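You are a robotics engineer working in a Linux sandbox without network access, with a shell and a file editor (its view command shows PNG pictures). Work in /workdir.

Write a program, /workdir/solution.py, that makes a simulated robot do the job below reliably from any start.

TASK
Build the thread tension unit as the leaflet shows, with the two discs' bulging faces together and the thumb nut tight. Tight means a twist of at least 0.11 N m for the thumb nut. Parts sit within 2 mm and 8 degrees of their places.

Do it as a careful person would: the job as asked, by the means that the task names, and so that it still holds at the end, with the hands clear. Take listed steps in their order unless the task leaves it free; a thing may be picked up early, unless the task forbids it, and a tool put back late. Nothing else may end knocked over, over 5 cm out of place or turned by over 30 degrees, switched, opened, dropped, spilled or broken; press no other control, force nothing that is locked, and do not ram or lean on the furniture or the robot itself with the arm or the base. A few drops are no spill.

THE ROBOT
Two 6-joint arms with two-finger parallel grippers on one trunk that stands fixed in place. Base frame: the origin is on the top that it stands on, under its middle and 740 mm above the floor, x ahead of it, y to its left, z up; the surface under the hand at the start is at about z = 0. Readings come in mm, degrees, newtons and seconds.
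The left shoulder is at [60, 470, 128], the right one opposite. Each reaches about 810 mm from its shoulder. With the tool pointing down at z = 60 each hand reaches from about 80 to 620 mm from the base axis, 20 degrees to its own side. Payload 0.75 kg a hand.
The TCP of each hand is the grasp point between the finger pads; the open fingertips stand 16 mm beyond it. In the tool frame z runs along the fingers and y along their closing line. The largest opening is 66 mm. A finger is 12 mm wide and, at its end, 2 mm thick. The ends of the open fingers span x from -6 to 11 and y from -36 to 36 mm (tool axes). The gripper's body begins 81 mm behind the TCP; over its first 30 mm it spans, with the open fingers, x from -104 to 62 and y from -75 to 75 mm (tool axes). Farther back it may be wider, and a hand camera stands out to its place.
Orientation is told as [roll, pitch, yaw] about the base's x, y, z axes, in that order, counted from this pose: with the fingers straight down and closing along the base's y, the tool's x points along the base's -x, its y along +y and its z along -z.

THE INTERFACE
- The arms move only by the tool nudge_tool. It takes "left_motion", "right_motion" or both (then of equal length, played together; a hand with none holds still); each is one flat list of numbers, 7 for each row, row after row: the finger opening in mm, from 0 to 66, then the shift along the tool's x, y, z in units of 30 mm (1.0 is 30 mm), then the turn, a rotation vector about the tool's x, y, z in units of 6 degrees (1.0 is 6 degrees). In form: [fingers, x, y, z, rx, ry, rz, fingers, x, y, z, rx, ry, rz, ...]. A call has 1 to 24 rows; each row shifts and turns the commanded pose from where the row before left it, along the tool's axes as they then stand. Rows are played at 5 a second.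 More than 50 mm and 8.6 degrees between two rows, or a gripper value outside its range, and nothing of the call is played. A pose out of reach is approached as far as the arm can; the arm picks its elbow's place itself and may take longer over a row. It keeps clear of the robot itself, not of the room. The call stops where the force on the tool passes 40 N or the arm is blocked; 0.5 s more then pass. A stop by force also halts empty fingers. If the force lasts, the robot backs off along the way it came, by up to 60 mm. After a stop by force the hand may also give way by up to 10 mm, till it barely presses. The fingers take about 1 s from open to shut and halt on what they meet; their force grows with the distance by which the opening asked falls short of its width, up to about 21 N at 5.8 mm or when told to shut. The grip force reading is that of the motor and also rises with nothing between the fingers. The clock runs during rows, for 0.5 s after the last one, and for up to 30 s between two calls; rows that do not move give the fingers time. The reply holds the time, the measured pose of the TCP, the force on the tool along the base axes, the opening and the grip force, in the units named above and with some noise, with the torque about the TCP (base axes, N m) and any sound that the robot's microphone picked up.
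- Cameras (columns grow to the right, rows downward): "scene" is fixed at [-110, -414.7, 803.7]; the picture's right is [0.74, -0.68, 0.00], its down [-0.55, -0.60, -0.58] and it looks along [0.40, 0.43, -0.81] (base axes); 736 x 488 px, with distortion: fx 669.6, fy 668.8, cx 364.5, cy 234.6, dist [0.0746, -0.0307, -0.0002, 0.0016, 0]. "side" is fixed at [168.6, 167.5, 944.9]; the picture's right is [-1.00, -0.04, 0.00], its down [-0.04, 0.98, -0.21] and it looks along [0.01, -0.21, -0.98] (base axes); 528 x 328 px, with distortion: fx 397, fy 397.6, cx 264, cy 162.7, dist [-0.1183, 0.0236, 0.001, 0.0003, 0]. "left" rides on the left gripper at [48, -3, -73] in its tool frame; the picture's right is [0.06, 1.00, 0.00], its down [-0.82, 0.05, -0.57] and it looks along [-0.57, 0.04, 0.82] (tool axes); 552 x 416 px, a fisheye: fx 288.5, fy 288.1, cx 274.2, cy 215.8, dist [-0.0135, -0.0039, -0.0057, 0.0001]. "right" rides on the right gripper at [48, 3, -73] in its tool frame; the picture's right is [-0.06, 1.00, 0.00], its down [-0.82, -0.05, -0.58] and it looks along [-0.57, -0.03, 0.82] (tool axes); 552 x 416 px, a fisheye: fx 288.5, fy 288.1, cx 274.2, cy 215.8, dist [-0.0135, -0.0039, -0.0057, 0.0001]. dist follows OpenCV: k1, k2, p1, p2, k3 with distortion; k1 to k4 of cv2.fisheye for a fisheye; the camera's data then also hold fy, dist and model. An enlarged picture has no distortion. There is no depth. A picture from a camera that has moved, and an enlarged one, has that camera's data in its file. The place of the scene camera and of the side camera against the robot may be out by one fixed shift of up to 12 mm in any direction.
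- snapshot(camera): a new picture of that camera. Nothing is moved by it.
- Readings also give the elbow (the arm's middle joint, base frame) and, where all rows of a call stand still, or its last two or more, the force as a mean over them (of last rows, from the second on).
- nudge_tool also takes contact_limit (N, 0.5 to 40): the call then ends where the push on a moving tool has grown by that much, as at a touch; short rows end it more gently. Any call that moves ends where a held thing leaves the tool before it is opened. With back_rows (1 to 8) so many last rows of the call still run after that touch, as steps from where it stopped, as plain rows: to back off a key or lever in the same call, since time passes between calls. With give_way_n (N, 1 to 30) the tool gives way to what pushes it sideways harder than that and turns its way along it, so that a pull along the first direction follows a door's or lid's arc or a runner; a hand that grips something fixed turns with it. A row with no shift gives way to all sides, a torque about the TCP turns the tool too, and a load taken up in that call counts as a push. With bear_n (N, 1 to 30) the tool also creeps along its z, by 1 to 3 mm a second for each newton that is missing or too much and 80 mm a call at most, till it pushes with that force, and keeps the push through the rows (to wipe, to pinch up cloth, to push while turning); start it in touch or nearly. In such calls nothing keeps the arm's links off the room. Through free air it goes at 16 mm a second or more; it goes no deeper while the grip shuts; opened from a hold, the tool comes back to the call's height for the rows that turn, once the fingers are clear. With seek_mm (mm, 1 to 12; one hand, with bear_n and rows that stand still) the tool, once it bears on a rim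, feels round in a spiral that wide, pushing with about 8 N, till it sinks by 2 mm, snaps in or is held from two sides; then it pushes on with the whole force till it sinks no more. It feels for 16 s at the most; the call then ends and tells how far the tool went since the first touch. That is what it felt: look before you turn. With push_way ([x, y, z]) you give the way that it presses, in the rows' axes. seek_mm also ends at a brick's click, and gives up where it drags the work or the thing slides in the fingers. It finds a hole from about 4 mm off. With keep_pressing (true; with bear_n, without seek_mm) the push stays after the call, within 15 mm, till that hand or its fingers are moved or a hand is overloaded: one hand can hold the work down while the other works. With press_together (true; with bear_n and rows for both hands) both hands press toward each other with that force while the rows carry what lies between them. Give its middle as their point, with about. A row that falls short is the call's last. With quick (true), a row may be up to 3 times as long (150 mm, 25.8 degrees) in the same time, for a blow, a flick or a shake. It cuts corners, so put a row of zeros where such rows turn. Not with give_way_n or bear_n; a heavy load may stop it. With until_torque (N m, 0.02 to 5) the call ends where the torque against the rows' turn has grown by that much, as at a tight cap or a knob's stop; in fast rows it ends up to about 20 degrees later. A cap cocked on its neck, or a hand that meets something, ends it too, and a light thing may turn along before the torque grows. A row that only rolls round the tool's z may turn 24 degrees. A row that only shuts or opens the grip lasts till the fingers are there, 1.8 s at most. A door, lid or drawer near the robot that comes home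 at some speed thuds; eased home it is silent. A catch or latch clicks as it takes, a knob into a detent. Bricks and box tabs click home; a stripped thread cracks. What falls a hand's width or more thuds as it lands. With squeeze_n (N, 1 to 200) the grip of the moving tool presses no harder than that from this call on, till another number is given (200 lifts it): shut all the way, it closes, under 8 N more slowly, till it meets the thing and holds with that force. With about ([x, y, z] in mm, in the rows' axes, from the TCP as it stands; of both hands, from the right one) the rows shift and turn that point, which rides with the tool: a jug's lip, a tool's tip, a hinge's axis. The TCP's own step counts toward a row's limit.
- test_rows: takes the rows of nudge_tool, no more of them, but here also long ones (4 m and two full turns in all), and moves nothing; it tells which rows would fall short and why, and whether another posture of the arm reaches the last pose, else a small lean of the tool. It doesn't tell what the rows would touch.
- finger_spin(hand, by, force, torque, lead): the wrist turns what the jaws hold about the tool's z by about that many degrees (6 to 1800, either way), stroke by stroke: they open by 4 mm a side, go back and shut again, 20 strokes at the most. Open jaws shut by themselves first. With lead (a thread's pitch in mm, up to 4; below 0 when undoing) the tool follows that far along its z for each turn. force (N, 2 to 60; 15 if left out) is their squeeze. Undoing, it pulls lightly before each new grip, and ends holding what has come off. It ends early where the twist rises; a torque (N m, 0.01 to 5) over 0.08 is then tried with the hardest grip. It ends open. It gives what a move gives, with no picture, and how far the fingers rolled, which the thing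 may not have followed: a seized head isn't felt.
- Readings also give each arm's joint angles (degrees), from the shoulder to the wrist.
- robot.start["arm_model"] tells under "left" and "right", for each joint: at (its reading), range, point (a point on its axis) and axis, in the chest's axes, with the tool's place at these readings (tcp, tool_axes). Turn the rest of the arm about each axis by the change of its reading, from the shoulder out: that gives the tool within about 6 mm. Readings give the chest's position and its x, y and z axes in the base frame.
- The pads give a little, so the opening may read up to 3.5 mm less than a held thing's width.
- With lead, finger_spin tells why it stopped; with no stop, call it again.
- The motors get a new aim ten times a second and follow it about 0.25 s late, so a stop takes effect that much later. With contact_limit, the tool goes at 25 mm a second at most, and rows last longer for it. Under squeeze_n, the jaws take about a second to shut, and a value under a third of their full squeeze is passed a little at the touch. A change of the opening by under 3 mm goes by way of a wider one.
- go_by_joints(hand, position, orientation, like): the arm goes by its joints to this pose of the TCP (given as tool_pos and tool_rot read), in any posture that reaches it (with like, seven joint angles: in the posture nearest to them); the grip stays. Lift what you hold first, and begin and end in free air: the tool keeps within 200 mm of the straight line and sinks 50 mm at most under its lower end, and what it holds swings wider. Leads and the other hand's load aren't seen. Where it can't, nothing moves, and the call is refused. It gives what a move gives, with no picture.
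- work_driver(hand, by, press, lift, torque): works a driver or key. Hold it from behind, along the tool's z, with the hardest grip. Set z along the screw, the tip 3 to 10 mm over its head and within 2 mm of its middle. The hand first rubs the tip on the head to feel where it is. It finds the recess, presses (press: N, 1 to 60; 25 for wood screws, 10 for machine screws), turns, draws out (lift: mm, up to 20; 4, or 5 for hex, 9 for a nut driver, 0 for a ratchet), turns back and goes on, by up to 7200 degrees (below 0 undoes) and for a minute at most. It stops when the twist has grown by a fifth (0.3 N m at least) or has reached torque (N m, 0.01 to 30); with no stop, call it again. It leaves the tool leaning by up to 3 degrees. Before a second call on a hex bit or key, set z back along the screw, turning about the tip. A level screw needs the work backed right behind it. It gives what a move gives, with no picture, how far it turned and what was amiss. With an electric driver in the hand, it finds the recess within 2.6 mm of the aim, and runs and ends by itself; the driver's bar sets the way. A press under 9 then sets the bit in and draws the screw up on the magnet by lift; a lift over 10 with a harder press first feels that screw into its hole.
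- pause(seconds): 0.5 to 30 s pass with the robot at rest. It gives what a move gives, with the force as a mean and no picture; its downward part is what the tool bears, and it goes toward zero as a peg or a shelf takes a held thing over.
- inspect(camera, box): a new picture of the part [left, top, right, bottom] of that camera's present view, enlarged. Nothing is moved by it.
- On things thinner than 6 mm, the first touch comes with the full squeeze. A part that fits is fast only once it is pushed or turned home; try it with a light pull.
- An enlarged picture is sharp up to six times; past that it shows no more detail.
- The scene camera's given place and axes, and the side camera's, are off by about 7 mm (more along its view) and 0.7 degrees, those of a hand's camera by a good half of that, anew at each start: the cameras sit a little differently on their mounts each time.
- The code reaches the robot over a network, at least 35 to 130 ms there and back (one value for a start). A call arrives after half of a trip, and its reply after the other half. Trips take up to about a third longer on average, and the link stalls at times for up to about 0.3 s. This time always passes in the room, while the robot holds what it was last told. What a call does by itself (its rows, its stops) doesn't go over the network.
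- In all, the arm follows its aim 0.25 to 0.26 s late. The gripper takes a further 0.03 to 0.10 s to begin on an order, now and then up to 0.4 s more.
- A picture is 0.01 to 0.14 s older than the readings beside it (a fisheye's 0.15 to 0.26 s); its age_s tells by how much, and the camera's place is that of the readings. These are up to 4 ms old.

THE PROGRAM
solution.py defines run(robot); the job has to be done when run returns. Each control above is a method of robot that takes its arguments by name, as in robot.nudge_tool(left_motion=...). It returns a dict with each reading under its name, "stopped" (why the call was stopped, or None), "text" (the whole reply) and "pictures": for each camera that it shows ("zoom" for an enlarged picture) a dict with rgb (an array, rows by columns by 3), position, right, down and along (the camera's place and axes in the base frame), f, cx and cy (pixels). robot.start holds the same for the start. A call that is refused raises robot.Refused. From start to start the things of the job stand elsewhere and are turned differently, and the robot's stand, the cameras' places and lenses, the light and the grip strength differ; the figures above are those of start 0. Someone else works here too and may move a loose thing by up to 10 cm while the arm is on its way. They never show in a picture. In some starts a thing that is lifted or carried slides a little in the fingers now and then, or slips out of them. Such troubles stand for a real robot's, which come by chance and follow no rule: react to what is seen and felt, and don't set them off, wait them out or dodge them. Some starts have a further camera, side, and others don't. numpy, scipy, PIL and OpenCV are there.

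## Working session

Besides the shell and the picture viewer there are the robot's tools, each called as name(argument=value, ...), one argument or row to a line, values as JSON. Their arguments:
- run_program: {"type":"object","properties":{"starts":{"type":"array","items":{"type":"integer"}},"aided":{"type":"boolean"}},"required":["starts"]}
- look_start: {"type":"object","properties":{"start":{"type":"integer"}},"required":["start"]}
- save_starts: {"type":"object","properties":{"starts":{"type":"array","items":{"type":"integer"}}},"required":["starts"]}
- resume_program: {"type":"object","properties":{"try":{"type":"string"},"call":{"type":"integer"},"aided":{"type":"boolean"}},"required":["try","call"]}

Start 0 reads:
t: 0.0
left_tool_pos: [287.1, 25.2, 226.8]
left_tool_rot: [0.8, 0.4, -0.4]
left_wrist_force: [-0.3, 0.2, -0.9]
left_torque: [0.05, -0.02, 0.02]
left_opening: 65.9
left_grip_force: 0.0
left_joint angles: [62.9, 33.0, 0.0, 41.6, 0.0, 106.3, 62.5]
left_elbow: [156.9, 280.0, 347.1]
right_tool_pos: [347.0, -292.8, 284.3]
right_tool_rot: [-0.4, 0.6, 0.1]
right_wrist_force: [-0.6, 0.4, 0.6]
right_torque: [-0.03, 0.0, -0.01]
right_opening: 65.9
right_grip_force: 0.0
right_joint angles: [31.7, -2.9, 0.0, 82.6, 0.0, 101.0, 31.5]
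right_elbow: [98.0, -446.9, 430.9]
chest position: [0.0, -0.1, 128.0]
chest axes: [[1.0, 0.0, 0.0], [0.0, 1.0, 0.0], [0.0, 0.0, 1.0]]
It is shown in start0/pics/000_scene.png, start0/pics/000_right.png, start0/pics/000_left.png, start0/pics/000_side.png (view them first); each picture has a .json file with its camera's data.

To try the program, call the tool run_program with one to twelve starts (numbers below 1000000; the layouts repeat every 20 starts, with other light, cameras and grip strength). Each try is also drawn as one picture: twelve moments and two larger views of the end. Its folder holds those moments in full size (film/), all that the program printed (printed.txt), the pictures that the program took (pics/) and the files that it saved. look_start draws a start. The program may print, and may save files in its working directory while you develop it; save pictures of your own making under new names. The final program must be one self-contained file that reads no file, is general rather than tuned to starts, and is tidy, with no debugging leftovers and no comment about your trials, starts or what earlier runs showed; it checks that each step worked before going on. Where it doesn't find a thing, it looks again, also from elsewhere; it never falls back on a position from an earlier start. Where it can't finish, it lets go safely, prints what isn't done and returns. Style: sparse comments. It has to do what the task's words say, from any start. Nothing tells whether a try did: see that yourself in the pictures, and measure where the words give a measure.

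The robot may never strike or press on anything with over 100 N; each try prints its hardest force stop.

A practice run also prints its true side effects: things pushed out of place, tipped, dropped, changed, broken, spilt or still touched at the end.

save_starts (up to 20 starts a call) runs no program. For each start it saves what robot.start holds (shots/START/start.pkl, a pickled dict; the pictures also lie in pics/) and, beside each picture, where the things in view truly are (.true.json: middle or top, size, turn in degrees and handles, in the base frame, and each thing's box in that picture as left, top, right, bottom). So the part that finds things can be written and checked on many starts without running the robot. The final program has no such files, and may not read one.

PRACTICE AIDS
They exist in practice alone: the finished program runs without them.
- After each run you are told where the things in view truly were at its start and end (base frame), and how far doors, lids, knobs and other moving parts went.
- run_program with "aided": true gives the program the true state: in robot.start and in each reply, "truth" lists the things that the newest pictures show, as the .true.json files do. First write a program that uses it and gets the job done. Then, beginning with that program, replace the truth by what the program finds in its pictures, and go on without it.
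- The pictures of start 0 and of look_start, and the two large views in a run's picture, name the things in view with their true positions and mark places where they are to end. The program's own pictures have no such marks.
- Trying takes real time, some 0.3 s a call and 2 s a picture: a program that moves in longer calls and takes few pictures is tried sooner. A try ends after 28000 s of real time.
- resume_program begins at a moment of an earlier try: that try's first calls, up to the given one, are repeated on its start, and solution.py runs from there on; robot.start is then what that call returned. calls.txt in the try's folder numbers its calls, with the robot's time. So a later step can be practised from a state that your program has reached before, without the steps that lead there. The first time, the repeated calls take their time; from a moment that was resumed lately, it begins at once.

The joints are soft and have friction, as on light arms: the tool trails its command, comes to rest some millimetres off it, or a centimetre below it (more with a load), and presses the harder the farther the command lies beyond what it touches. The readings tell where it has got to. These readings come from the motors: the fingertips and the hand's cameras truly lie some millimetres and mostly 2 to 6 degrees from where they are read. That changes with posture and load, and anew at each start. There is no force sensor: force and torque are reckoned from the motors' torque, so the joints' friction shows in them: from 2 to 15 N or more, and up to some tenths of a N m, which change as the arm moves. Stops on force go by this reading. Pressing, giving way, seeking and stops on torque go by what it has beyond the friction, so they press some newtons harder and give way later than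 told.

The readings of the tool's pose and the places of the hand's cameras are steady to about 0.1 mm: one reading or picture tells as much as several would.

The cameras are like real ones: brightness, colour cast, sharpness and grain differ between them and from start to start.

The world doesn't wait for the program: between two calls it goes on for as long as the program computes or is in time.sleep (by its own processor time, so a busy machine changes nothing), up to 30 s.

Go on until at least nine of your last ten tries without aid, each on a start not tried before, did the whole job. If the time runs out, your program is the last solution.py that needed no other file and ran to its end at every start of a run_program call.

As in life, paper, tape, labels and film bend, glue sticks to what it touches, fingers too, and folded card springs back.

```bash
cd /workdir; ls -laR . | head -50; cat start0/pics/*.json; nproc; free -g; python3 -c "import cv2, scipy, numpy; print(cv2.__version__, scipy.__version__, numpy.__version__)"; pip list 2>/dev/null
```

```text
.:
total 16
drwxr-xr-x  4 agent agent 4096 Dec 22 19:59 .
drwxr-xr-x 22 root  root  4096 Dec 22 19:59 ..
drwxr-xr-x  2 agent agent 4096 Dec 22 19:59 pics
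drwxr-xr-x  3 agent agent 4096 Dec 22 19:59 start0

./pics:
total 8
drwxr-xr-x 2 agent agent 4096 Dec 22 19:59 .
drwxr-xr-x 4 agent agent 4096 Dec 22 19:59 ..

./start0:
total 12
drwxr-xr-x 3 agent agent 4096 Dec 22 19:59 .
drwxr-xr-x 4 agent agent 4096 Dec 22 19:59 ..
drwxr-xr-x 2 agent agent 4096 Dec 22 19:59 pics

./start0/pics:
total 1256
drwxr-xr-x 2 agent agent   4096 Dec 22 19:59 .
drwxr-xr-x 3 agent agent   4096 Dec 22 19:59 ..
-rw-r--r-- 1 agent agent    272 Jan  1  1970 000_left.json
-rw-r--r-- 1 agent agent 295960 Jan  1  1970 000_left.png
-rw-r--r-- 1 agent agent    276 Jan  1  1970 000_right.json
-rw-r--r-- 1 agent agent 249288 Jan  1  1970 000_right.png
-rw-r--r-- 1 agent agent    275 Jan  1  1970 000_scene.json
-rw-r--r-- 1 agent agent 436963 Jan  1  1970 000_scene.png
-rw-r--r-- 1 agent agent    273 Jan  1  1970 000_side.json
-rw-r--r-- 1 agent agent 272789 Jan  1  1970 000_side.png
{"position": [239.4, 21.7, 300.3], "right": [-0.0512, 0.9986, 0.0165], "down": [0.8207, 0.0327, 0.5705], "along": [0.5691, 0.0427, -0.8212], "f": 288.5, "cx": 274.2, "cy": 215.8, "fy": 288.1, "dist": [-0.0135, -0.0039, -0.0057, 0.0001], "model": "fisheye", "age_s": 0.238}{"position": [298.8, -290.6, 358.7], "right": [0.0594, 0.9982, -0.0067], "down": [0.8218, -0.0452, 0.5679], "along": [0.5665, -0.0393, -0.8231], "f": 288.5, "cx": 274.2, "cy": 215.8, "fy": 288.1, "dist": [-0.0135, -0.0039, -0.0057, 0.0001], "model": "fisheye", "age_s": 0.237}{"position": [-110.0, -414.7, 803.7], "right": [0.7353, -0.6777, 0.0], "down": [-0.5502, -0.5969, -0.584], "along": [0.3958, 0.4294, -0.8118], "f": 669.6, "cx": 364.5, "cy": 234.6, "fy": 668.8, "dist": [0.0746, -0.0307, -0.0002, 0.0016, 0], "model": "radial", "age_s": 0.141}{"position": [168.6, 167.5, 944.9], "right": [-0.9993, -0.0369, 0.0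], "down": [-0.0361, 0.9772, -0.2093], "along": [0.0077, -0.2091, -0.9779], "f": 397.0, "cx": 264.0, "cy": 162.7, "fy": 397.6, "dist": [-0.1183, 0.0236, 0.001, 0.0003, 0], "model": "radial", "age_s": 0.124}2
               total        used        free      shared  buff/cache   available
Mem:               3           0           3           0           0           3
Swap:              0           0           0
4.12.0 1.16.1 2.3.5
```

View /workdir/start0/pics/000_scene.png

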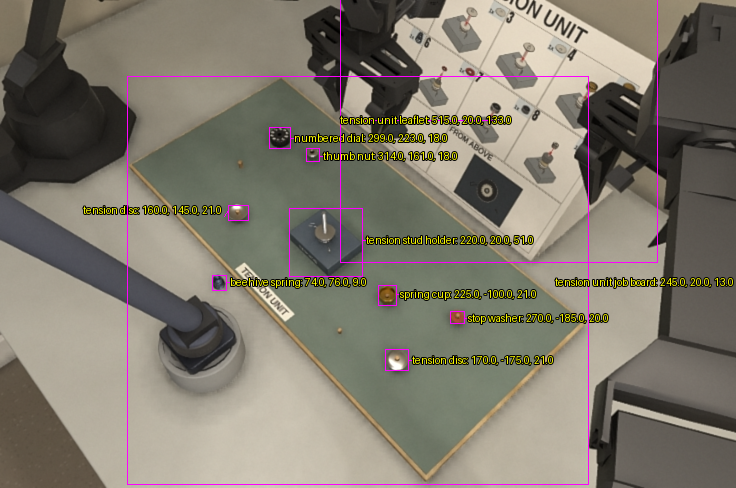

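View /workdir/start0/pics/000_right.png

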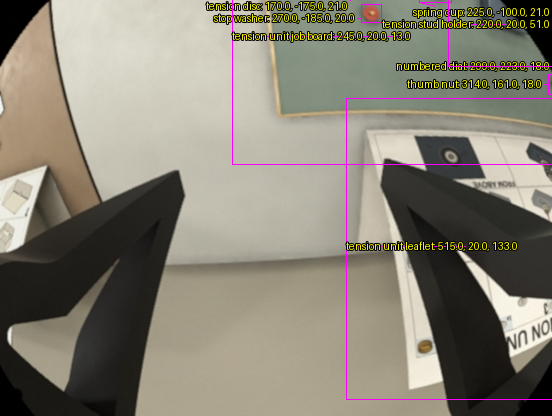

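View /workdir/start0/pics/000_left.png

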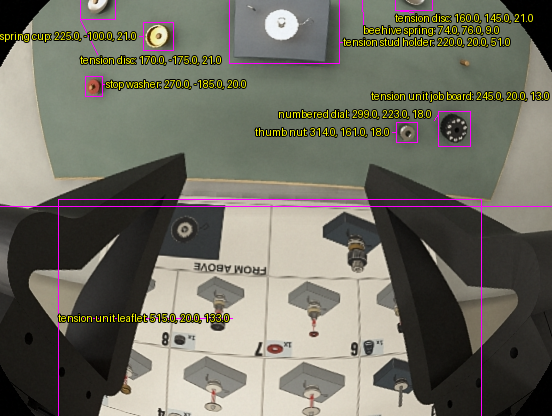

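View /workdir/start0/pics/000_side.png

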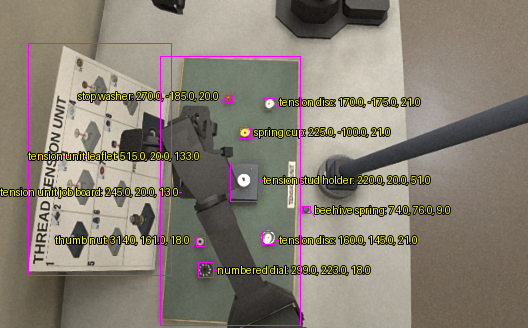

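save_starts(
  starts=[0,1,2,3,4,5,6,7,8,9,10,11,12,13,14,15,16,17,18,19],
)

```text
shots/0: start.pkl, pics/000_scene.true.json, pics/000_right.true.json, pics/000_left.true.json, pics/000_side.true.json
shots/1: start.pkl, pics/000_scene.true.json, pics/000_right.true.json, pics/000_left.true.json, pics/000_side.true.json
shots/2: start.pkl, pics/000_scene.true.json, pics/000_right.true.json, pics/000_left.true.json, pics/000_side.true.json
shots/3: start.pkl, pics/000_scene.true.json, pics/000_right.true.json, pics/000_left.true.json, pics/000_side.true.json
shots/4: start.pkl, pics/000_scene.true.json, pics/000_right.true.json, pics/000_left.true.json, pics/000_side.true.json
shots/5: start.pkl, pics/000_scene.true.json, pics/000_right.true.json, pics/000_left.true.json, pics/000_side.true.json
shots/6: start.pkl, pics/000_scene.true.json, pics/000_right.true.json, pics/000_left.true.json, pics/000_side.true.json
shots/7: start.pkl, pics/000_scene.true.json, pics/000_right.true.json, pics/000_left.true.json, pics/000_side.true.json
shots/8: start.pkl, pics/000_scene.true.json, pics/000_right.true.json, pics/000_left.true.json, pics/000_side.true.json
shots/9: start.pkl, pics/000_scene.true.json, pics/000_right.true.json, pics/000_left.true.json, pics/000_side.true.json
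shots/10: start.pkl, pics/000_scene.true.json, pics/000_right.true.json, pics/000_left.true.json, pics/000_side.true.json
shots/11: start.pkl, pics/000_scene.true.json, pics/000_right.true.json, pics/000_left.true.json, pics/000_side.true.json
shots/12: start.pkl, pics/000_scene.true.json, pics/000_right.true.json, pics/000_left.true.json, pics/000_side.true.json
shots/13: start.pkl, pics/000_scene.true.json, pics/000_right.true.json, pics/000_left.true.json, pics/000_side.true.json
shots/14: start.pkl, pics/000_scene.true.json, pics/000_right.true.json, pics/000_left.true.json, pics/000_side.true.json
shots/15: start.pkl, pics/000_scene.true.json, pics/000_right.true.json, pics/000_left.true.json, pics/000_side.true.json
shots/16: start.pkl, pics/000_scene.true.json, pics/000_right.true.json, pics/000_left.true.json, pics/000_side.true.json
shots/17: start.pkl, pics/000_scene.true.json, pics/000_right.true.json, pics/000_left.true.json, pics/000_side.true.json
shots/18: start.pkl, pics/000_scene.true.json, pics/000_right.true.json, pics/000_left.true.json, pics/000_side.true.json
shots/19: start.pkl, pics/000_scene.true.json, pics/000_right.true.json, pics/000_left.true.json, pics/000_side.true.json
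```

```bash
cd /workdir; ls shots/0 shots/0/pics; cat shots/0/pics/000_scene.true.json; python3 -c "
import pickle
d=pickle.load(open('shots/0/start.pkl','rb'))
for k,v in d.items():
    if k=='pictures':
        for c,p in v.items(): print(c,{a:(b.shape if a=='rgb' else b) for a,b in p.items()})
    else: print(repr(k),v)
"
```

```text
shots/0:
pics
start.pkl

shots/0/pics:
000_left.json
000_left.png
000_left.true.json
000_right.json
000_right.png
000_right.true.json
000_scene.json
000_scene.png
000_scene.true.json
000_side.json
000_side.png
000_side.true.json
{"time_s": 0.0, "things": [{"name": "tension disc", "centre": [170.0, -175.0, 21.0], "size": [28.0, 28.0, 3.0], "yaw": -90.0, "tilt": 0, "foot_top_z": [19.0, 22.0], "box": [385, 349, 408, 370]}, {"name": "tension disc", "centre": [160.0, 145.0, 21.0], "size": [28.0, 28.0, 3.0], "yaw": -90.0, "tilt": 180, "foot_top_z": [19.0, 22.0], "box": [228, 205, 248, 220]}, {"name": "spring cup", "centre": [225.0, -100.0, 21.0], "size": [24.0, 24.0, 9.0], "yaw": -90.0, "tilt": 0, "foot_top_z": [16.0, 25.0], "box": [378, 285, 396, 305]}, {"name": "beehive spring", "centre": [74.0, 76.0, 9.0], "size": [17.0, 17.0, 18.0], "yaw": -148.0, "tilt": 0, "foot_top_z": [0.0, 18.0], "box": [212, 275, 226, 290]}, {"name": "stop washer", "centre": [270.0, -185.0, 20.0], "size": [18.0, 18.0, 2.0], "yaw": -90.0, "tilt": 0, "foot_top_z": [19.0, 21.0], "box": [450, 311, 464, 323]}, {"name": "numbered dial", "centre": [299.0, 223.0, 18.0], "size": [32.0, 32.0, 14.0], "yaw": 26.0, "tilt": 0, "foot_top_z": [11.0, 25.0], "box": [269, 127, 290, 148]}, {"name": "thumb nut", "centre": [314.0, 161.0, 18.0], "size": [18.0, 18.0, 13.0], "yaw": 36.0, "tilt": 0, "foot_top_z": [11.0, 24.0], "box": [306, 148, 319, 161]}, {"name": "tension stud holder", "centre":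 [220.0, 20.0, 51.0], "size": [84.0, 64.0, 79.0], "yaw": -90.0, "tilt": 0, "foot_top_z": [11.0, 90.0], "box": [289, 208, 362, 276]}, {"name": "tension unit job board", "centre": [245.0, 20.0, 13.0], "size": [640.0, 300.0, 26.0], "yaw": -90.0, "tilt": 0, "foot_top_z": [0.0, 26.0], "box": [127, 76, 588, 484]}, {"name": "tension unit leaflet", "centre": [515.0, 20.0, 133.0], "size": [420.0, 193.0, 265.0], "yaw": -90.0, "tilt": 0, "foot_top_z": [0.0, 265.0], "box": [340, -24, 657, 262]}]}'stopped' None
'text' t: 0.0
left_tool_pos: [287.1, 25.2, 226.8]
left_tool_rot: [0.8, 0.4, -0.4]
left_wrist_force: [-0.3, 0.2, -0.9]
left_torque: [0.05, -0.02, 0.02]
left_opening: 65.9
left_grip_force: 0.0
left_joint angles: [62.9, 33.0, 0.0, 41.6, 0.0, 106.3, 62.5]
left_elbow: [156.9, 280.0, 347.1]
right_tool_pos: [347.0, -292.8, 284.3]
right_tool_rot: [-0.4, 0.6, 0.1]
right_wrist_force: [-0.6, 0.4, 0.6]
right_torque: [-0.03, 0.0, -0.01]
right_opening: 65.9
right_grip_force: 0.0
right_joint angles: [31.7, -2.9, 0.0, 82.6, 0.0, 101.0, 31.5]
right_elbow: [98.0, -446.9, 430.9]
chest position: [0.0, -0.1, 128.0]
chest axes: [[1.0, 0.0, 0.0], [0.0, 1.0, 0.0], [0.0, 0.0, 1.0]]
't' 0.0
'left_tool_pos' [287.1, 25.2, 226.8]
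'left_tool_rot' [0.8, 0.4, -0.4]
'left_wrist_force' [-0.3, 0.2, -0.9]
'left_torque' [0.05, -0.02, 0.02]
'left_opening' 65.9
'left_grip_force' 0.0
'left_joint angles' [62.9, 33.0, 0.0, 41.6, 0.0, 106.3, 62.5]
'left_elbow' [156.9, 280.0, 347.1]
'right_tool_pos' [347.0, -292.8, 284.3]
'right_tool_rot' [-0.4, 0.6, 0.1]
'right_wrist_force' [-0.6, 0.4, 0.6]
'right_torque' [-0.03, 0.0, -0.01]
'right_opening' 65.9
'right_grip_force' 0.0
'right_joint angles' [31.7, -2.9, 0.0, 82.6, 0.0, 101.0, 31.5]
'right_elbow' [98.0, -446.9, 430.9]
'chest position' [0.0, -0.1, 128.0]
'chest axes' [[1.0, 0.0, 0.0], [0.0, 1.0, 0.0], [0.0, 0.0, 1.0]]
scene {'position': array([-110. , -414.7,  803.7]), 'right': array([ 0.7353, -0.6777,  0.    ]), 'down': array([-0.5502, -0.5969, -0.584 ]), 'along': array([ 0.3958,  0.4294, -0.8118]), 'f': 669.6, 'cx': 364.5, 'cy': 234.6, 'fy': 668.8, 'dist': array([ 0.0746, -0.0307, -0.0002,  0.0016,  0.    ]), 'model': 'radial', 'age_s': 0.141, 'rgb': (488, 736, 3)}
right {'position': array([ 298.8, -290.6,  358.7]), 'right': array([ 0.0594,  0.9982, -0.0067]), 'down': array([ 0.8218, -0.0452,  0.5679]), 'along': array([ 0.5665, -0.0393, -0.8231]), 'f': 288.5, 'cx': 274.2, 'cy': 215.8, 'fy': 288.1, 'dist': array([-0.0135, -0.0039, -0.0057,  0.0001]), 'model': 'fisheye', 'age_s': 0.237, 'rgb': (416, 552, 3)}
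left {'position': array([239.4,  21.7, 300.3]), 'right': array([-0.0512,  0.9986,  0.0165]), 'down': array([0.8207, 0.0327, 0.5705]), 'along': array([ 0.5691,  0.0427, -0.8212]), 'f': 288.5, 'cx': 274.2, 'cy': 215.8, 'fy': 288.1, 'dist': array([-0.0135, -0.0039, -0.0057,  0.0001]), 'model': 'fisheye', 'age_s': 0.238, 'rgb': (416, 552, 3)}
side {'position': array([168.6, 167.5, 944.9]), 'right': array([-0.9993, -0.0369,  0.    ]), 'down': array([-0.0361,  0.9772, -0.2093]), 'along': array([ 0.0077, -0.2091, -0.9779]), 'f': 397.0, 'cx': 264.0, 'cy': 162.7, 'fy': 397.6, 'dist': array([-0.1183,  0.0236,  0.001 ,  0.0003,  0.    ]), 'model': 'radial', 'age_s': 0.124, 'rgb': (328, 528, 3)}
'arm_model' {'left': {'at': [62.94, 33.03, 0.0, 41.6, 0.05, 106.34, 62.52], 'range': [[-175.0, 175.0], [-104.0, 70.0], [0.0, 0.0], [2.0, 178.0], [-175.0, 175.0], [-105.0, 126.0], [-175.0, 175.0]], 'point': [[60.0, 470.0, -48.0], [60.0, 470.0, 0.0], [60.0, 470.0, 0.0], [157.1, 279.9, 219.1], [244.8, 108.2, 272.1], [288.7, 22.3, 298.6], [287.8, 23.8, 193.9]], 'axis': [[0.0, 0.0, -1.0], [0.8906, 0.4548, 0.0], [0.0, 0.0, 0.0], [0.8906, 0.4548, 0.0], [-0.4386, 0.8587, -0.2651], [0.8907, 0.4547, -0.0008], [0.0084, -0.0147, 0.9999]], 'slides': [False, False, False, False, False, False, False], 'tcp': [287.1, 25.2, 98.9], 'tool_axes': [[-0.9999, 0.0067, 0.0077], [0.0068, 0.9999, 0.0147], [-0.0076, 0.0147, -0.9999]]}, 'right': {'at': [31.7, -2.85, 0.0, 82.58, -0.01, 101.03, 31.53], 'range': [[-175.0, 175.0], [-104.0, 70.0], [0.0, 0.0], [2.0, 178.0], [-175.0, 175.0], [-105.0, 126.0], [-175.0, 175.0]], 'point': [[60.0, -470.0, -48.0], [60.0, -470.0, 0.0], [60.0, -470.0, 0.0], [97.9, -446.6, 302.6], [265.3, -343.2, 338.3], [349.0, -291.5, 356.2], [347.9, -292.2, 251.4]], 'axis': [[0.0, 0.0, 1.0], [-0.5255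, 0.8508, 0.0], [0.0, 0.0, 0.0], [-0.5255, 0.8508, 0.0], [0.8371, 0.5171, 0.1784], [-0.5255, 0.8508, -0.0001], [-0.0112, -0.007, -0.9999]], 'slides': [False, False, False, False, False, False, False], 'tcp': [346.9, -292.9, 156.4], 'tool_axes': [[-0.9999, -0.0022, 0.0104], [-0.0023, 1.0, -0.007], [-0.0104, -0.007, -0.9999]]}}
```

```bash
cd /workdir; python3 -c "
import json,pickle,glob
for s in range(20):
    d=pickle.load(open(f'shots/{s}/start.pkl','rb'))
    T={}
    t=json.load(open(f'shots/{s}/pics/000_scene.true.json'))['things']
    print('---',s,list(d['pictures']),d['left_tool_pos'],d['left_tool_rot'],d['right_tool_pos'],d['right_tool_rot'],d['chest position'],d['pictures']['scene']['position'], d['arm_model']['left']['point'][0])
    for x in t: print('   ',x['name'],x['centre'],x['size'],x['yaw'],x['tilt'],x['foot_top_z'])
"
```

```text
--- 0 ['scene', 'right', 'left', 'side'] [287.1, 25.2, 226.8] [0.8, 0.4, -0.4] [347.0, -292.8, 284.3] [-0.4, 0.6, 0.1] [0.0, -0.1, 128.0] [-110.  -414.7  803.7] [60.0, 470.0, -48.0]
    tension disc [170.0, -175.0, 21.0] [28.0, 28.0, 3.0] -90.0 0 [19.0, 22.0]
    tension disc [160.0, 145.0, 21.0] [28.0, 28.0, 3.0] -90.0 180 [19.0, 22.0]
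    spring cup [225.0, -100.0, 21.0] [24.0, 24.0, 9.0] -90.0 0 [16.0, 25.0]
    beehive spring [74.0, 76.0, 9.0] [17.0, 17.0, 18.0] -148.0 0 [0.0, 18.0]
    stop washer [270.0, -185.0, 20.0] [18.0, 18.0, 2.0] -90.0 0 [19.0, 21.0]
    numbered dial [299.0, 223.0, 18.0] [32.0, 32.0, 14.0] 26.0 0 [11.0, 25.0]
    thumb nut [314.0, 161.0, 18.0] [18.0, 18.0, 13.0] 36.0 0 [11.0, 24.0]
    tension stud holder [220.0, 20.0, 51.0] [84.0, 64.0, 79.0] -90.0 0 [11.0, 90.0]
    tension unit job board [245.0, 20.0, 13.0] [640.0, 300.0, 26.0] -90.0 0 [0.0, 26.0]
    tension unit leaflet [515.0, 20.0, 133.0] [420.0, 193.0, 265.0] -90.0 0 [0.0, 265.0]
--- 1 ['scene', 'right', 'left', 'side'] [349.8, 44.4, 226.2] [0.9, 0.6, -0.3] [357.0, -215.1, 228.4] [-0.6, 0.6, 0.3] [-0.1, 0.0, 127.9] [-109.9 -434.   737.7] [60.0, 470.0, -48.0]
    tension disc [270.0, -125.0, 21.0] [28.0, 28.0, 3.0] -90.0 0 [19.0, 22.0]
    tension disc [260.0, 195.0, 21.0] [28.0, 28.0, 3.0] -90.0 180 [19.0, 22.0]
    spring cup [325.0, -50.0, 21.0] [24.0, 24.0, 9.0] -90.0 0 [16.0, 25.0]
    beehive spring [404.0, 120.0, 20.0] [17.0, 17.0, 18.0] 87.0 0 [11.0, 29.0]
    stop washer [370.0, -135.0, 20.0] [18.0, 18.0, 2.0] -90.0 0 [19.0, 21.0]
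    numbered dial [316.0, 190.0, 18.0] [32.0, 32.0, 14.0] -23.0 0 [11.0, 25.0]
    thumb nut [469.0, -133.0, 18.0] [18.0, 18.0, 13.0] 126.0 0 [11.0, 24.0]
    tension stud holder [320.0, 70.0, 51.0] [84.0, 64.0, 79.0] -90.0 0 [11.0, 90.0]
    tension unit job board [345.0, 70.0, 13.0] [640.0, 300.0, 26.0] -90.0 0 [0.0, 26.0]
    tension unit leaflet [617.0, 100.0, 133.0] [420.0, 193.0, 265.0] -91.0 0 [0.0, 265.0]
--- 2 ['scene', 'right', 'left', 'side'] [324.5, 139.0, 264.3] [0.7, 0.6, -0.2] [304.0, -179.7, 265.5] [-0.4, 0.4, 0.4] [-0.0, -0.0, 127.9] [-280.3 -324.6  684. ] [60.0, 470.0, -48.0]
    tension disc [170.0, -125.0, 21.0] [28.0, 28.0, 3.0] -90.0 0 [19.0, 22.0]
    tension disc [160.0, 195.0, 21.0] [28.0, 28.0, 3.0] -90.0 180 [19.0, 22.0]
    spring cup [225.0, -50.0, 21.0] [24.0, 24.0, 9.0] -90.0 0 [16.0, 25.0]
    beehive spring [315.0, -11.0, 20.0] [17.0, 17.0, 18.0] -160.0 0 [11.0, 29.0]
    stop washer [270.0, -135.0, 20.0] [18.0, 18.0, 2.0] -90.0 0 [19.0, 21.0]
    numbered dial [226.0, 349.0, 18.0] [32.0, 32.0, 14.0] -76.0 0 [11.0, 25.0]
    thumb nut [286.0, 193.0, 18.0] [18.0, 18.0, 13.0] -171.0 0 [11.0, 24.0]
    tension stud holder [220.0, 70.0, 51.0] [84.0, 64.0, 79.0] -90.0 0 [11.0, 90.0]
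    tension unit leaflet [512.0, 33.0, 133.0] [420.0, 193.0, 265.0] -91.0 0 [0.0, 265.0]
    tension unit job board [245.0, 70.0, 13.0] [640.0, 300.0, 26.0] -90.0 0 [0.0, 26.0]
--- 3 ['scene', 'right', 'left', 'side'] [395.4, 469.8, 203.6] [0.2, 0.7, -0.3] [283.6, -307.4, 322.0] [-0.5, 0.6, 0.1] [0.1, 0.2, 128.0] [-284.9 -400.2  697.5] [60.0, 470.0, -48.0]
    tension disc [220.0, -225.0, 21.0] [28.0, 28.0, 3.0] -90.0 0 [19.0, 22.0]
    tension disc [210.0, 95.0, 21.0] [28.0, 28.0, 3.0] -90.0 180 [19.0, 22.0]
    spring cup [275.0, -150.0, 21.0] [24.0, 24.0, 9.0] -90.0 0 [16.0, 25.0]
    beehive spring [164.0, -23.0, 20.0] [17.0, 17.0, 18.0] 127.0 0 [11.0, 29.0]
    stop washer [320.0, -235.0, 20.0] [18.0, 18.0, 2.0] -90.0 0 [19.0, 21.0]
    numbered dial [355.0, -58.0, 18.0] [32.0, 32.0, 14.0] -131.0 0 [11.0, 25.0]
    thumb nut [361.0, -141.0, 18.0] [18.0, 18.0, 13.0] -52.0 0 [11.0, 24.0]
    tension stud holder [270.0, -30.0, 51.0] [84.0, 64.0, 79.0] -90.0 0 [11.0, 90.0]
    tension unit job board [295.0, -30.0, 13.0] [640.0, 300.0, 26.0] -90.0 0 [0.0, 26.0]
--- 4 ['scene', 'right', 'left', 'side'] [324.0, 140.0, 259.4] [0.7, 0.6, -0.3] [317.7, -153.8, 272.9] [-0.7, 0.5, 0.3] [0.3, -0.0, 127.9] [-92.6 369.8 827.1] [60.0, 470.0, -48.0]
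    tension disc [220.0, -125.0, 21.0] [28.0, 28.0, 3.0] -90.0 0 [19.0, 22.0]
    tension disc [210.0, 195.0, 21.0] [28.0, 28.0, 3.0] -90.0 180 [19.0, 22.0]
    spring cup [275.0, -50.0, 21.0] [24.0, 24.0, 9.0] -90.0 0 [16.0, 25.0]
    beehive spring [208.0, 87.0, 20.0] [17.0, 17.0, 18.0] 156.0 0 [11.0, 29.0]
    stop washer [320.0, -135.0, 20.0] [18.0, 18.0, 2.0] -90.0 0 [19.0, 21.0]
    numbered dial [280.0, 227.0, 18.0] [32.0, 32.0, 14.0] 6.0 0 [11.0, 25.0]
    thumb nut [395.0, 179.0, 18.0] [18.0, 18.0, 13.0] 51.0 0 [11.0, 24.0]
    tension stud holder [270.0, 70.0, 51.0] [84.0, 64.0, 79.0] -90.0 0 [11.0, 90.0]
    tension unit job board [295.0, 70.0, 13.0] [640.0, 300.0, 26.0] -90.0 0 [0.0, 26.0]
    tension unit leaflet [562.0, 81.0, 133.0] [420.0, 193.0, 265.0] -90.0 0 [0.0, 265.0]
--- 5 ['scene', 'right', 'left', 'side'] [276.8, 80.6, 274.1] [0.8, 0.4, -0.3] [310.1, -168.0, 228.6] [-0.6, 0.6, 0.3] [0.2, -0.0, 128.1] [-206.3 -497.   559.5] [60.0, 470.0, -48.0]
    tension disc [220.0, -175.0, 21.0] [28.0, 28.0, 3.0] -90.0 0 [19.0, 22.0]
    tension disc [210.0, 145.0, 21.0] [28.0, 28.0, 3.0] -90.0 180 [19.0, 22.0]
    spring cup [275.0, -100.0, 21.0] [24.0, 24.0, 9.0] -90.0 0 [16.0, 25.0]
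    beehive spring [368.0, 8.0, 20.0] [17.0, 17.0, 18.0] -154.0 0 [11.0, 29.0]
    stop washer [320.0, -185.0, 20.0] [18.0, 18.0, 2.0] -90.0 0 [19.0, 21.0]
    numbered dial [403.0, 111.0, 18.0] [32.0, 32.0, 14.0] 1.0 0 [11.0, 25.0]
    thumb nut [221.0, 216.0, 18.0] [18.0, 18.0, 13.0] -156.0 0 [11.0, 24.0]
    tension stud holder [270.0, 20.0, 51.0] [84.0, 64.0, 79.0] -90.0 0 [11.0, 90.0]
    tension unit job board [295.0, 20.0, 13.0] [640.0, 300.0, 26.0] -90.0 0 [0.0, 26.0]
    tension unit leaflet [571.0, 18.0, 133.0] [420.0, 193.0, 265.0] -90.0 0 [0.0, 265.0]
--- 6 ['scene', 'right', 'left', 'side'] [347.9, 55.9, 227.0] [0.8, 0.6, -0.3] [329.3, -257.0, 261.8] [-0.6, 0.7, 0.2] [-0.0, -0.1, 128.0] [-166.2 -314.8  787.7] [60.0, 470.0, -48.0]
    tension disc [170.0, -175.0, 21.0] [28.0, 28.0, 3.0] -90.0 0 [19.0, 22.0]
    tension disc [160.0, 145.0, 21.0] [28.0, 28.0, 3.0] -90.0 180 [19.0, 22.0]
    spring cup [225.0, -100.0, 21.0] [24.0, 24.0, 9.0] -90.0 0 [16.0, 25.0]
    beehive spring [255.0, 284.0, 20.0] [17.0, 17.0, 18.0] -128.0 0 [11.0, 29.0]
    stop washer [270.0, -185.0, 20.0] [18.0, 18.0, 2.0] -90.0 0 [19.0, 21.0]
    numbered dial [290.0, 182.0, 18.0] [32.0, 32.0, 14.0] 135.0 0 [11.0, 25.0]
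    thumb nut [177.0, 239.0, 18.0] [18.0, 18.0, 13.0] -104.0 0 [11.0, 24.0]
    tension unit leaflet [515.0, 20.0, 133.0] [420.0, 193.0, 265.0] -90.0 0 [0.0, 265.0]
    tension stud holder [220.0, 20.0, 51.0] [84.0, 64.0, 79.0] -90.0 0 [11.0, 90.0]
    tension unit job board [245.0, 20.0, 13.0] [640.0, 300.0, 26.0] -90.0 0 [0.0, 26.0]
--- 7 ['scene', 'right', 'left', 'side'] [284.4, 44.8, 259.9] [0.9, 0.5, -0.4] [358.2, -213.3, 228.5] [-0.6, 0.6, 0.3] [0.1, -0.0, 127.9] [482.  546.1 756. ] [60.0, 470.0, -48.0]
    tension disc [270.0, -125.0, 21.0] [28.0, 28.0, 3.0] -90.0 0 [19.0, 22.0]
    tension disc [260.0, 195.0, 21.0] [28.0, 28.0, 3.0] -90.0 180 [19.0, 22.0]
    spring cup [325.0, -50.0, 21.0] [24.0, 24.0, 9.0] -90.0 0 [16.0, 25.0]
    beehive spring [162.0, 229.0, 7.0] [17.0, 17.0, 18.0] 100.0 103 [-6.0, 21.0]
    stop washer [370.0, -135.0, 20.0] [18.0, 18.0, 2.0] -90.0 0 [19.0, 21.0]
    numbered dial [430.0, -24.0, 18.0] [32.0, 32.0, 14.0] -92.0 0 [11.0, 25.0]
    thumb nut [145.0, 0.0, 7.0] [18.0, 18.0, 13.0] 63.0 0 [0.0, 13.0]
    tension stud holder [320.0, 70.0, 51.0] [84.0, 64.0, 79.0] -90.0 0 [11.0, 90.0]
    tension unit job board [345.0, 70.0, 13.0] [640.0, 300.0, 26.0] -90.0 0 [0.0, 26.0]
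    tension unit leaflet [619.0, 59.0, 133.0] [420.0, 193.0, 265.0] -89.0 0 [0.0, 265.0]
--- 8 ['scene', 'right', 'left', 'side'] [283.1, 55.2, 270.1] [0.9, 0.5, -0.2] [280.7, -215.5, 317.0] [-0.7, 0.5, 0.2] [-0.2, -0.1, 128.0] [-207.2 -487.2  678.3] [60.0, 470.0, -48.0]
    tension disc [220.0, -175.0, 21.0] [28.0, 28.0, 3.0] -90.0 0 [19.0, 22.0]
    tension disc [210.0, 145.0, 21.0] [28.0, 28.0, 3.0] -90.0 180 [19.0, 22.0]
    spring cup [275.0, -100.0, 21.0] [24.0, 24.0, 9.0] -90.0 0 [16.0, 25.0]
    beehive spring [404.0, 21.0, 20.0] [17.0, 17.0, 18.0] -32.0 0 [11.0, 29.0]
    stop washer [320.0, -185.0, 20.0] [18.0, 18.0, 2.0] -90.0 0 [19.0, 21.0]
    numbered dial [220.0, 221.0, 18.0] [32.0, 32.0, 14.0] -103.0 0 [11.0, 25.0]
    thumb nut [146.0, 150.0, 18.0] [18.0, 18.0, 13.0] -128.0 0 [11.0, 24.0]
    tension stud holder [270.0, 20.0, 51.0] [84.0, 64.0, 79.0] -90.0 0 [11.0, 90.0]
    tension unit job board [295.0, 20.0, 13.0] [640.0, 300.0, 26.0] -90.0 0 [0.0, 26.0]
    tension unit leaflet [562.0, 38.0, 133.0] [420.0, 193.0, 265.0] -90.0 0 [0.0, 265.0]
--- 9 ['scene', 'right', 'left', 'side'] [344.5, 73.1, 227.3] [0.8, 0.6, -0.3] [326.6, -261.2, 295.4] [-0.5, 0.6, 0.2] [0.0, -0.1, 128.0] [-203.4 -605.   595.9] [60.0, 470.0, -48.0]
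    tension disc [170.0, -125.0, 21.0] [28.0, 28.0, 3.0] -90.0 0 [19.0, 22.0]
    tension disc [160.0, 195.0, 21.0] [28.0, 28.0, 3.0] -90.0 180 [19.0, 22.0]
    spring cup [225.0, -50.0, 21.0] [24.0, 24.0, 9.0] -90.0 0 [16.0, 25.0]
    beehive spring [80.0, 185.0, 9.0] [17.0, 17.0, 18.0] 110.0 0 [0.0, 18.0]
    stop washer [270.0, -135.0, 20.0] [18.0, 18.0, 2.0] -90.0 0 [19.0, 21.0]
    numbered dial [104.0, 230.0, 18.0] [32.0, 32.0, 14.0] 126.0 0 [11.0, 25.0]
    thumb nut [286.0, -29.0, 18.0] [18.0, 18.0, 13.0] -19.0 0 [11.0, 24.0]
    tension unit leaflet [509.0, 99.0, 133.0] [420.0, 193.0, 265.0] -90.0 0 [0.0, 265.0]
    tension stud holder [220.0, 70.0, 51.0] [84.0, 64.0, 79.0] -90.0 0 [11.0, 90.0]
    tension unit job board [245.0, 70.0, 13.0] [640.0, 300.0, 26.0] -90.0 0 [0.0, 26.0]
--- 10 ['scene', 'right', 'left', 'side'] [336.4, 106.0, 228.1] [0.7, 0.5, -0.3] [363.3, -204.0, 228.7] [-0.5, 0.7, 0.3] [0.1, 0.1, 128.1] [-165.9 -424.4  697.4] [60.0, 470.0, -48.0]
    tension disc [270.0, -175.0, 21.0] [28.0, 28.0, 3.0] -90.0 0 [19.0, 22.0]
    tension disc [260.0, 145.0, 21.0] [28.0, 28.0, 3.0] -90.0 180 [19.0, 22.0]
    spring cup [325.0, -100.0, 21.0] [24.0, 24.0, 9.0] -90.0 0 [16.0, 25.0]
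    beehive spring [237.0, -49.0, 20.0] [17.0, 17.0, 18.0] -60.0 0 [11.0, 29.0]
    stop washer [370.0, -185.0, 20.0] [18.0, 18.0, 2.0] -90.0 0 [19.0, 21.0]
    numbered dial [469.0, 40.0, 18.0] [32.0, 32.0, 14.0] -14.0 0 [11.0, 25.0]
    thumb nut [436.0, 103.0, 18.0] [18.0, 18.0, 13.0] 98.0 0 [11.0, 24.0]
    tension stud holder [320.0, 20.0, 51.0] [84.0, 64.0, 79.0] -90.0 0 [11.0, 90.0]
    tension unit job board [345.0, 20.0, 13.0] [640.0, 300.0, 26.0] -90.0 0 [0.0, 26.0]
    tension unit leaflet [611.0, 54.0, 133.0] [420.0, 193.0, 265.0] -91.0 0 [0.0, 265.0]
--- 11 ['scene', 'right', 'left', 'side'] [279.9, 67.3, 281.2] [0.7, 0.5, -0.3] [332.4, -253.4, 271.5] [-0.4, 0.6, 0.2] [-0.1, 0.0, 128.0] [-151.8 -398.5  690.8] [60.0, 470.0, -48.0]
    tension disc [270.0, -125.0, 21.0] [28.0, 28.0, 3.0] -90.0 0 [19.0, 22.0]
    tension disc [260.0, 195.0, 21.0] [28.0, 28.0, 3.0] -90.0 180 [19.0, 22.0]
    spring cup [325.0, -50.0, 21.0] [24.0, 24.0, 9.0] -90.0 0 [16.0, 25.0]
    beehive spring [357.0, 352.0, 20.0] [17.0, 17.0, 18.0] -144.0 0 [11.0, 29.0]
    stop washer [370.0, -135.0, 20.0] [18.0, 18.0, 2.0] -90.0 0 [19.0, 21.0]
    numbered dial [397.0, -46.0, 18.0] [32.0, 32.0, 14.0] -32.0 0 [11.0, 25.0]
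    thumb nut [402.0, -154.0, 18.0] [18.0, 18.0, 13.0] 13.0 0 [11.0, 24.0]
    tension stud holder [320.0, 70.0, 51.0] [84.0, 64.0, 79.0] -90.0 0 [11.0, 90.0]
    tension unit job board [345.0, 70.0, 13.0] [640.0, 300.0, 26.0] -90.0 0 [0.0, 26.0]
    tension unit leaflet [611.0, 86.0, 133.0] [420.0, 193.0, 265.0] -90.0 0 [0.0, 265.0]
--- 12 ['scene', 'right', 'left', 'side'] [288.0, -1.0, 226.6] [0.9, 0.5, -0.2] [295.0, -296.6, 306.8] [-0.5, 0.5, 0.2] [-0.1, -0.0, 128.0] [-164.9 -455.2  802.4] [60.0, 470.0, -48.0]
    tension disc [170.0, -125.0, 21.0] [28.0, 28.0, 3.0] -90.0 0 [19.0, 22.0]
    tension disc [160.0, 195.0, 21.0] [28.0, 28.0, 3.0] -90.0 180 [19.0, 22.0]
    spring cup [225.0, -50.0, 21.0] [24.0, 24.0, 9.0] -90.0 0 [16.0, 25.0]
    beehive spring [59.0, 144.0, 9.0] [17.0, 17.0, 18.0] -68.0 0 [0.0, 18.0]
    stop washer [270.0, -135.0, 20.0] [18.0, 18.0, 2.0] -90.0 0 [19.0, 21.0]
    numbered dial [368.0, -17.0, 18.0] [32.0, 32.0, 14.0] 4.0 0 [11.0, 25.0]
    thumb nut [292.0, -181.0, 18.0] [18.0, 18.0, 13.0] 25.0 0 [11.0, 24.0]
    tension stud holder [220.0, 70.0, 51.0] [84.0, 64.0, 79.0] -90.0 0 [11.0, 90.0]
    tension unit job board [245.0, 70.0, 13.0] [640.0, 300.0, 26.0] -90.0 0 [0.0, 26.0]
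    tension unit leaflet [517.0, 76.0, 133.0] [420.0, 193.0, 265.0] -88.0 0 [0.0, 265.0]
--- 13 ['scene', 'right', 'left', 'side'] [344.3, 74.6, 227.0] [0.8, 0.6, -0.3] [344.5, -234.9, 229.1] [-0.4, 0.6, 0.2] [-0.1, -0.2, 128.1] [-168.2 -296.4  806.6] [60.0, 470.0, -48.0]
    tension disc [170.0, -125.0, 21.0] [28.0, 28.0, 3.0] -90.0 0 [19.0, 22.0]
    tension disc [160.0, 195.0, 21.0] [28.0, 28.0, 3.0] -90.0 180 [19.0, 22.0]
    spring cup [225.0, -50.0, 21.0] [24.0, 24.0, 9.0] -90.0 0 [16.0, 25.0]
    beehive spring [272.0, 347.0, 20.0] [17.0, 17.0, 18.0] -43.0 0 [11.0, 29.0]
    stop washer [270.0, -135.0, 20.0] [18.0, 18.0, 2.0] -90.0 0 [19.0, 21.0]
    numbered dial [309.0, -69.0, 18.0] [32.0, 32.0, 14.0] -79.0 0 [11.0, 25.0]
    thumb nut [280.0, 102.0, 18.0] [18.0, 18.0, 13.0] -93.0 0 [11.0, 24.0]
    tension unit leaflet [514.0, 86.0, 133.0] [420.0, 193.0, 265.0] -90.0 0 [0.0, 265.0]
    tension stud holder [220.0, 70.0, 51.0] [84.0, 64.0, 79.0] -90.0 0 [11.0, 90.0]
    tension unit job board [245.0, 70.0, 13.0] [640.0, 300.0, 26.0] -90.0 0 [0.0, 26.0]
--- 14 ['scene', 'right', 'left', 'side'] [339.5, 94.5, 227.9] [0.7, 0.5, -0.3] [326.4, -260.4, 285.2] [-0.4, 0.7, 0.2] [-0.1, 0.1, 127.9] [-85.2 414.5 824.9] [60.0, 470.0, -48.0]
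    tension disc [270.0, -125.0, 21.0] [28.0, 28.0, 3.0] -90.0 0 [19.0, 22.0]
    tension disc [260.0, 195.0, 21.0] [28.0, 28.0, 3.0] -90.0 180 [19.0, 22.0]
    spring cup [325.0, -50.0, 21.0] [24.0, 24.0, 9.0] -90.0 0 [16.0, 25.0]
    beehive spring [229.0, 71.0, 20.0] [17.0, 17.0, 18.0] 169.0 0 [11.0, 29.0]
    stop washer [370.0, -135.0, 20.0] [18.0, 18.0, 2.0] -90.0 0 [19.0, 21.0]
    numbered dial [200.0, 144.0, 18.0] [32.0, 32.0, 14.0] 140.0 0 [11.0, 25.0]
    thumb nut [426.0, -70.0, 18.0] [18.0, 18.0, 13.0] 64.0 0 [11.0, 24.0]
    tension stud holder [320.0, 70.0, 51.0] [84.0, 64.0, 79.0] -90.0 0 [11.0, 90.0]
    tension unit job board [345.0, 70.0, 13.0] [640.0, 300.0, 26.0] -90.0 0 [0.0, 26.0]
    tension unit leaflet [609.0, 134.0, 133.0] [420.0, 193.0, 265.0] -90.0 0 [0.0, 265.0]
--- 15 ['scene', 'right', 'left', 'side'] [325.5, 135.6, 228.4] [0.7, 0.6, -0.3] [306.2, -176.4, 274.6] [-0.5, 0.4, 0.3] [-0.1, 0.0, 128.1] [-168.7 -461.7  652. ] [60.0, 470.0, -48.0]
    tension disc [170.0, -125.0, 21.0] [28.0, 28.0, 3.0] -90.0 0 [19.0, 22.0]
    tension disc [160.0, 195.0, 21.0] [28.0, 28.0, 3.0] -90.0 180 [19.0, 22.0]
    spring cup [225.0, -50.0, 21.0] [24.0, 24.0, 9.0] -90.0 0 [16.0, 25.0]
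    beehive spring [267.0, 289.0, 20.0] [17.0, 17.0, 18.0] 36.0 0 [11.0, 29.0]
    stop washer [270.0, -135.0, 20.0] [18.0, 18.0, 2.0] -90.0 0 [19.0, 21.0]
    numbered dial [222.0, 147.0, 18.0] [32.0, 32.0, 14.0] 121.0 0 [11.0, 25.0]
    thumb nut [335.0, 149.0, 18.0] [18.0, 18.0, 13.0] 64.0 0 [11.0, 24.0]
    tension stud holder [220.0, 70.0, 51.0] [84.0, 64.0, 79.0] -90.0 0 [11.0, 90.0]
    tension unit leaflet [520.0, 100.0, 133.0] [420.0, 193.0, 265.0] -89.0 0 [0.0, 265.0]
    tension unit job board [245.0, 70.0, 13.0] [640.0, 300.0, 26.0] -90.0 0 [0.0, 26.0]
--- 16 ['scene', 'right', 'left', 'side'] [337.0, 104.7, 227.7] [0.7, 0.5, -0.2] [314.3, -160.3, 266.9] [-0.7, 0.5, 0.2] [0.1, 0.1, 127.8] [575.6 573.2 648.1] [60.0, 470.0, -48.0]
    tension disc [270.0, -125.0, 21.0] [28.0, 28.0, 3.0] -90.0 0 [19.0, 22.0]
    tension disc [260.0, 195.0, 21.0] [28.0, 28.0, 3.0] -90.0 180 [19.0, 22.0]
    spring cup [325.0, -50.0, 21.0] [24.0, 24.0, 9.0] -90.0 0 [16.0, 25.0]
    beehive spring [204.0, 239.0, 20.0] [17.0, 17.0, 18.0] 70.0 0 [11.0, 29.0]
    stop washer [370.0, -135.0, 20.0] [18.0, 18.0, 2.0] -90.0 0 [19.0, 21.0]
    numbered dial [209.0, 79.0, 18.0] [32.0, 32.0, 14.0] -6.0 0 [11.0, 25.0]
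    thumb nut [314.0, 160.0, 18.0] [18.0, 18.0, 13.0] 74.0 0 [11.0, 24.0]
    tension stud holder [320.0, 70.0, 51.0] [84.0, 64.0, 79.0] -90.0 0 [11.0, 90.0]
    tension unit job board [345.0, 70.0, 13.0] [640.0, 300.0, 26.0] -90.0 0 [0.0, 26.0]
    tension unit leaflet [620.0, 35.0, 133.0] [420.0, 193.0, 265.0] -90.0 0 [0.0, 265.0]
--- 17 ['scene', 'right', 'left', 'side'] [342.1, 85.9, 227.1] [0.8, 0.5, -0.3] [309.9, -167.5, 228.1] [-0.7, 0.6, 0.3] [0.0, -0.0, 127.9] [  17.4 -463.9  761.7] [60.0, 470.0, -48.0]
    tension disc [170.0, -125.0, 21.0] [28.0, 28.0, 3.0] -90.0 0 [19.0, 22.0]
    tension disc [160.0, 195.0, 21.0] [28.0, 28.0, 3.0] -90.0 180 [19.0, 22.0]
    spring cup [225.0, -50.0, 21.0] [24.0, 24.0, 9.0] -90.0 0 [16.0, 25.0]
    beehive spring [128.0, 44.0, 20.0] [17.0, 17.0, 18.0] -173.0 0 [11.0, 29.0]
    stop washer [270.0, -135.0, 20.0] [18.0, 18.0, 2.0] -90.0 0 [19.0, 21.0]
    numbered dial [341.0, 207.0, 18.0] [32.0, 32.0, 14.0] 125.0 0 [11.0, 25.0]
    thumb nut [303.0, 11.0, 18.0] [18.0, 18.0, 13.0] -65.0 0 [11.0, 24.0]
    tension unit leaflet [513.0, 48.0, 133.0] [420.0, 193.0, 265.0] -91.0 0 [0.0, 265.0]
    tension stud holder [220.0, 70.0, 51.0] [84.0, 64.0, 79.0] -90.0 0 [11.0, 90.0]
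    tension unit job board [245.0, 70.0, 13.0] [640.0, 300.0, 26.0] -90.0 0 [0.0, 26.0]
--- 18 ['scene', 'right', 'left', 'side'] [345.7, 67.6, 227.3] [0.7, 0.6, -0.3] [386.7, -280.6, 252.4] [-0.4, 0.6, 0.2] [-0.2, 0.1, 128.1] [-163.6 -610.8  564.7] [60.0, 470.0, -48.0]
    tension disc [220.0, -175.0, 21.0] [28.0, 28.0, 3.0] -90.0 0 [19.0, 22.0]
    tension disc [210.0, 145.0, 21.0] [28.0, 28.0, 3.0] -90.0 180 [19.0, 22.0]
    spring cup [275.0, -100.0, 21.0] [24.0, 24.0, 9.0] -90.0 0 [16.0, 25.0]
    beehive spring [160.0, 85.0, 20.0] [17.0, 17.0, 18.0] -92.0 0 [11.0, 29.0]
    stop washer [320.0, -185.0, 20.0] [18.0, 18.0, 2.0] -90.0 0 [19.0, 21.0]
    numbered dial [178.0, 198.0, 18.0] [32.0, 32.0, 14.0] 88.0 0 [11.0, 25.0]
    thumb nut [419.0, 71.0, 18.0] [18.0, 18.0, 13.0] 27.0 0 [11.0, 24.0]
    tension stud holder [270.0, 20.0, 51.0] [84.0, 64.0, 79.0] -90.0 0 [11.0, 90.0]
    tension unit job board [295.0, 20.0, 13.0] [640.0, 300.0, 26.0] -90.0 0 [0.0, 26.0]
    tension unit leaflet [565.0, 20.0, 133.0] [420.0, 193.0, 265.0] -90.0 0 [0.0, 265.0]
--- 19 ['scene', 'right', 'left', 'side'] [344.1, 74.4, 226.6] [0.8, 0.6, -0.3] [312.6, -277.5, 307.4] [-0.6, 0.7, 0.2] [-0.0, 0.0, 128.2] [ -52.2 -437.7  806.6] [60.0, 470.0, -48.0]
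    tension disc [220.0, -125.0, 21.0] [28.0, 28.0, 3.0] -90.0 0 [19.0, 22.0]
    tension disc [210.0, 195.0, 21.0] [28.0, 28.0, 3.0] -90.0 180 [19.0, 22.0]
    spring cup [275.0, -50.0, 21.0] [24.0, 24.0, 9.0] -90.0 0 [16.0, 25.0]
    beehive spring [151.0, 262.0, 20.0] [17.0, 17.0, 18.0] 108.0 0 [11.0, 29.0]
    stop washer [320.0, -135.0, 20.0] [18.0, 18.0, 2.0] -90.0 0 [19.0, 21.0]
    numbered dial [154.0, 51.0, 18.0] [32.0, 32.0, 14.0] -82.0 0 [11.0, 25.0]
    thumb nut [284.0, -127.0, 18.0] [18.0, 18.0, 13.0] -36.0 0 [11.0, 24.0]
    tension stud holder [270.0, 70.0, 51.0] [84.0, 64.0, 79.0] -90.0 0 [11.0, 90.0]
    tension unit job board [295.0, 70.0, 13.0] [640.0, 300.0, 26.0] -90.0 0 [0.0, 26.0]
    tension unit leaflet [565.0, 70.0, 133.0] [420.0, 193.0, 265.0] -90.0 0 [0.0, 265.0]
```

```bash
cd /workdir; mkdir -p v; python3 -c "
from PIL import Image
for k in range(0,20,4):
    W=Image.new('RGB',(1500,1000))
    for i in range(4):
        im=Image.open(f'shots/{k+i}/pics/000_scene.png'); print(k+i,im.size)
        W.paste(im,((i%2)*750,(i//2)*500))
    W.save(f'v/scene{k}.png')
"
```

```text
0 (736, 488)
1 (736, 488)
2 (736, 488)
3 (736, 488)
4 (736, 488)
5 (736, 488)
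6 (736, 488)
7 (736, 488)
8 (736, 488)
9 (736, 488)
10 (736, 488)
11 (736, 488)
12 (736, 488)
13 (736, 488)
14 (736, 488)
15 (736, 488)
16 (736, 488)
17 (736, 488)
18 (736, 488)
19 (736, 488)
```

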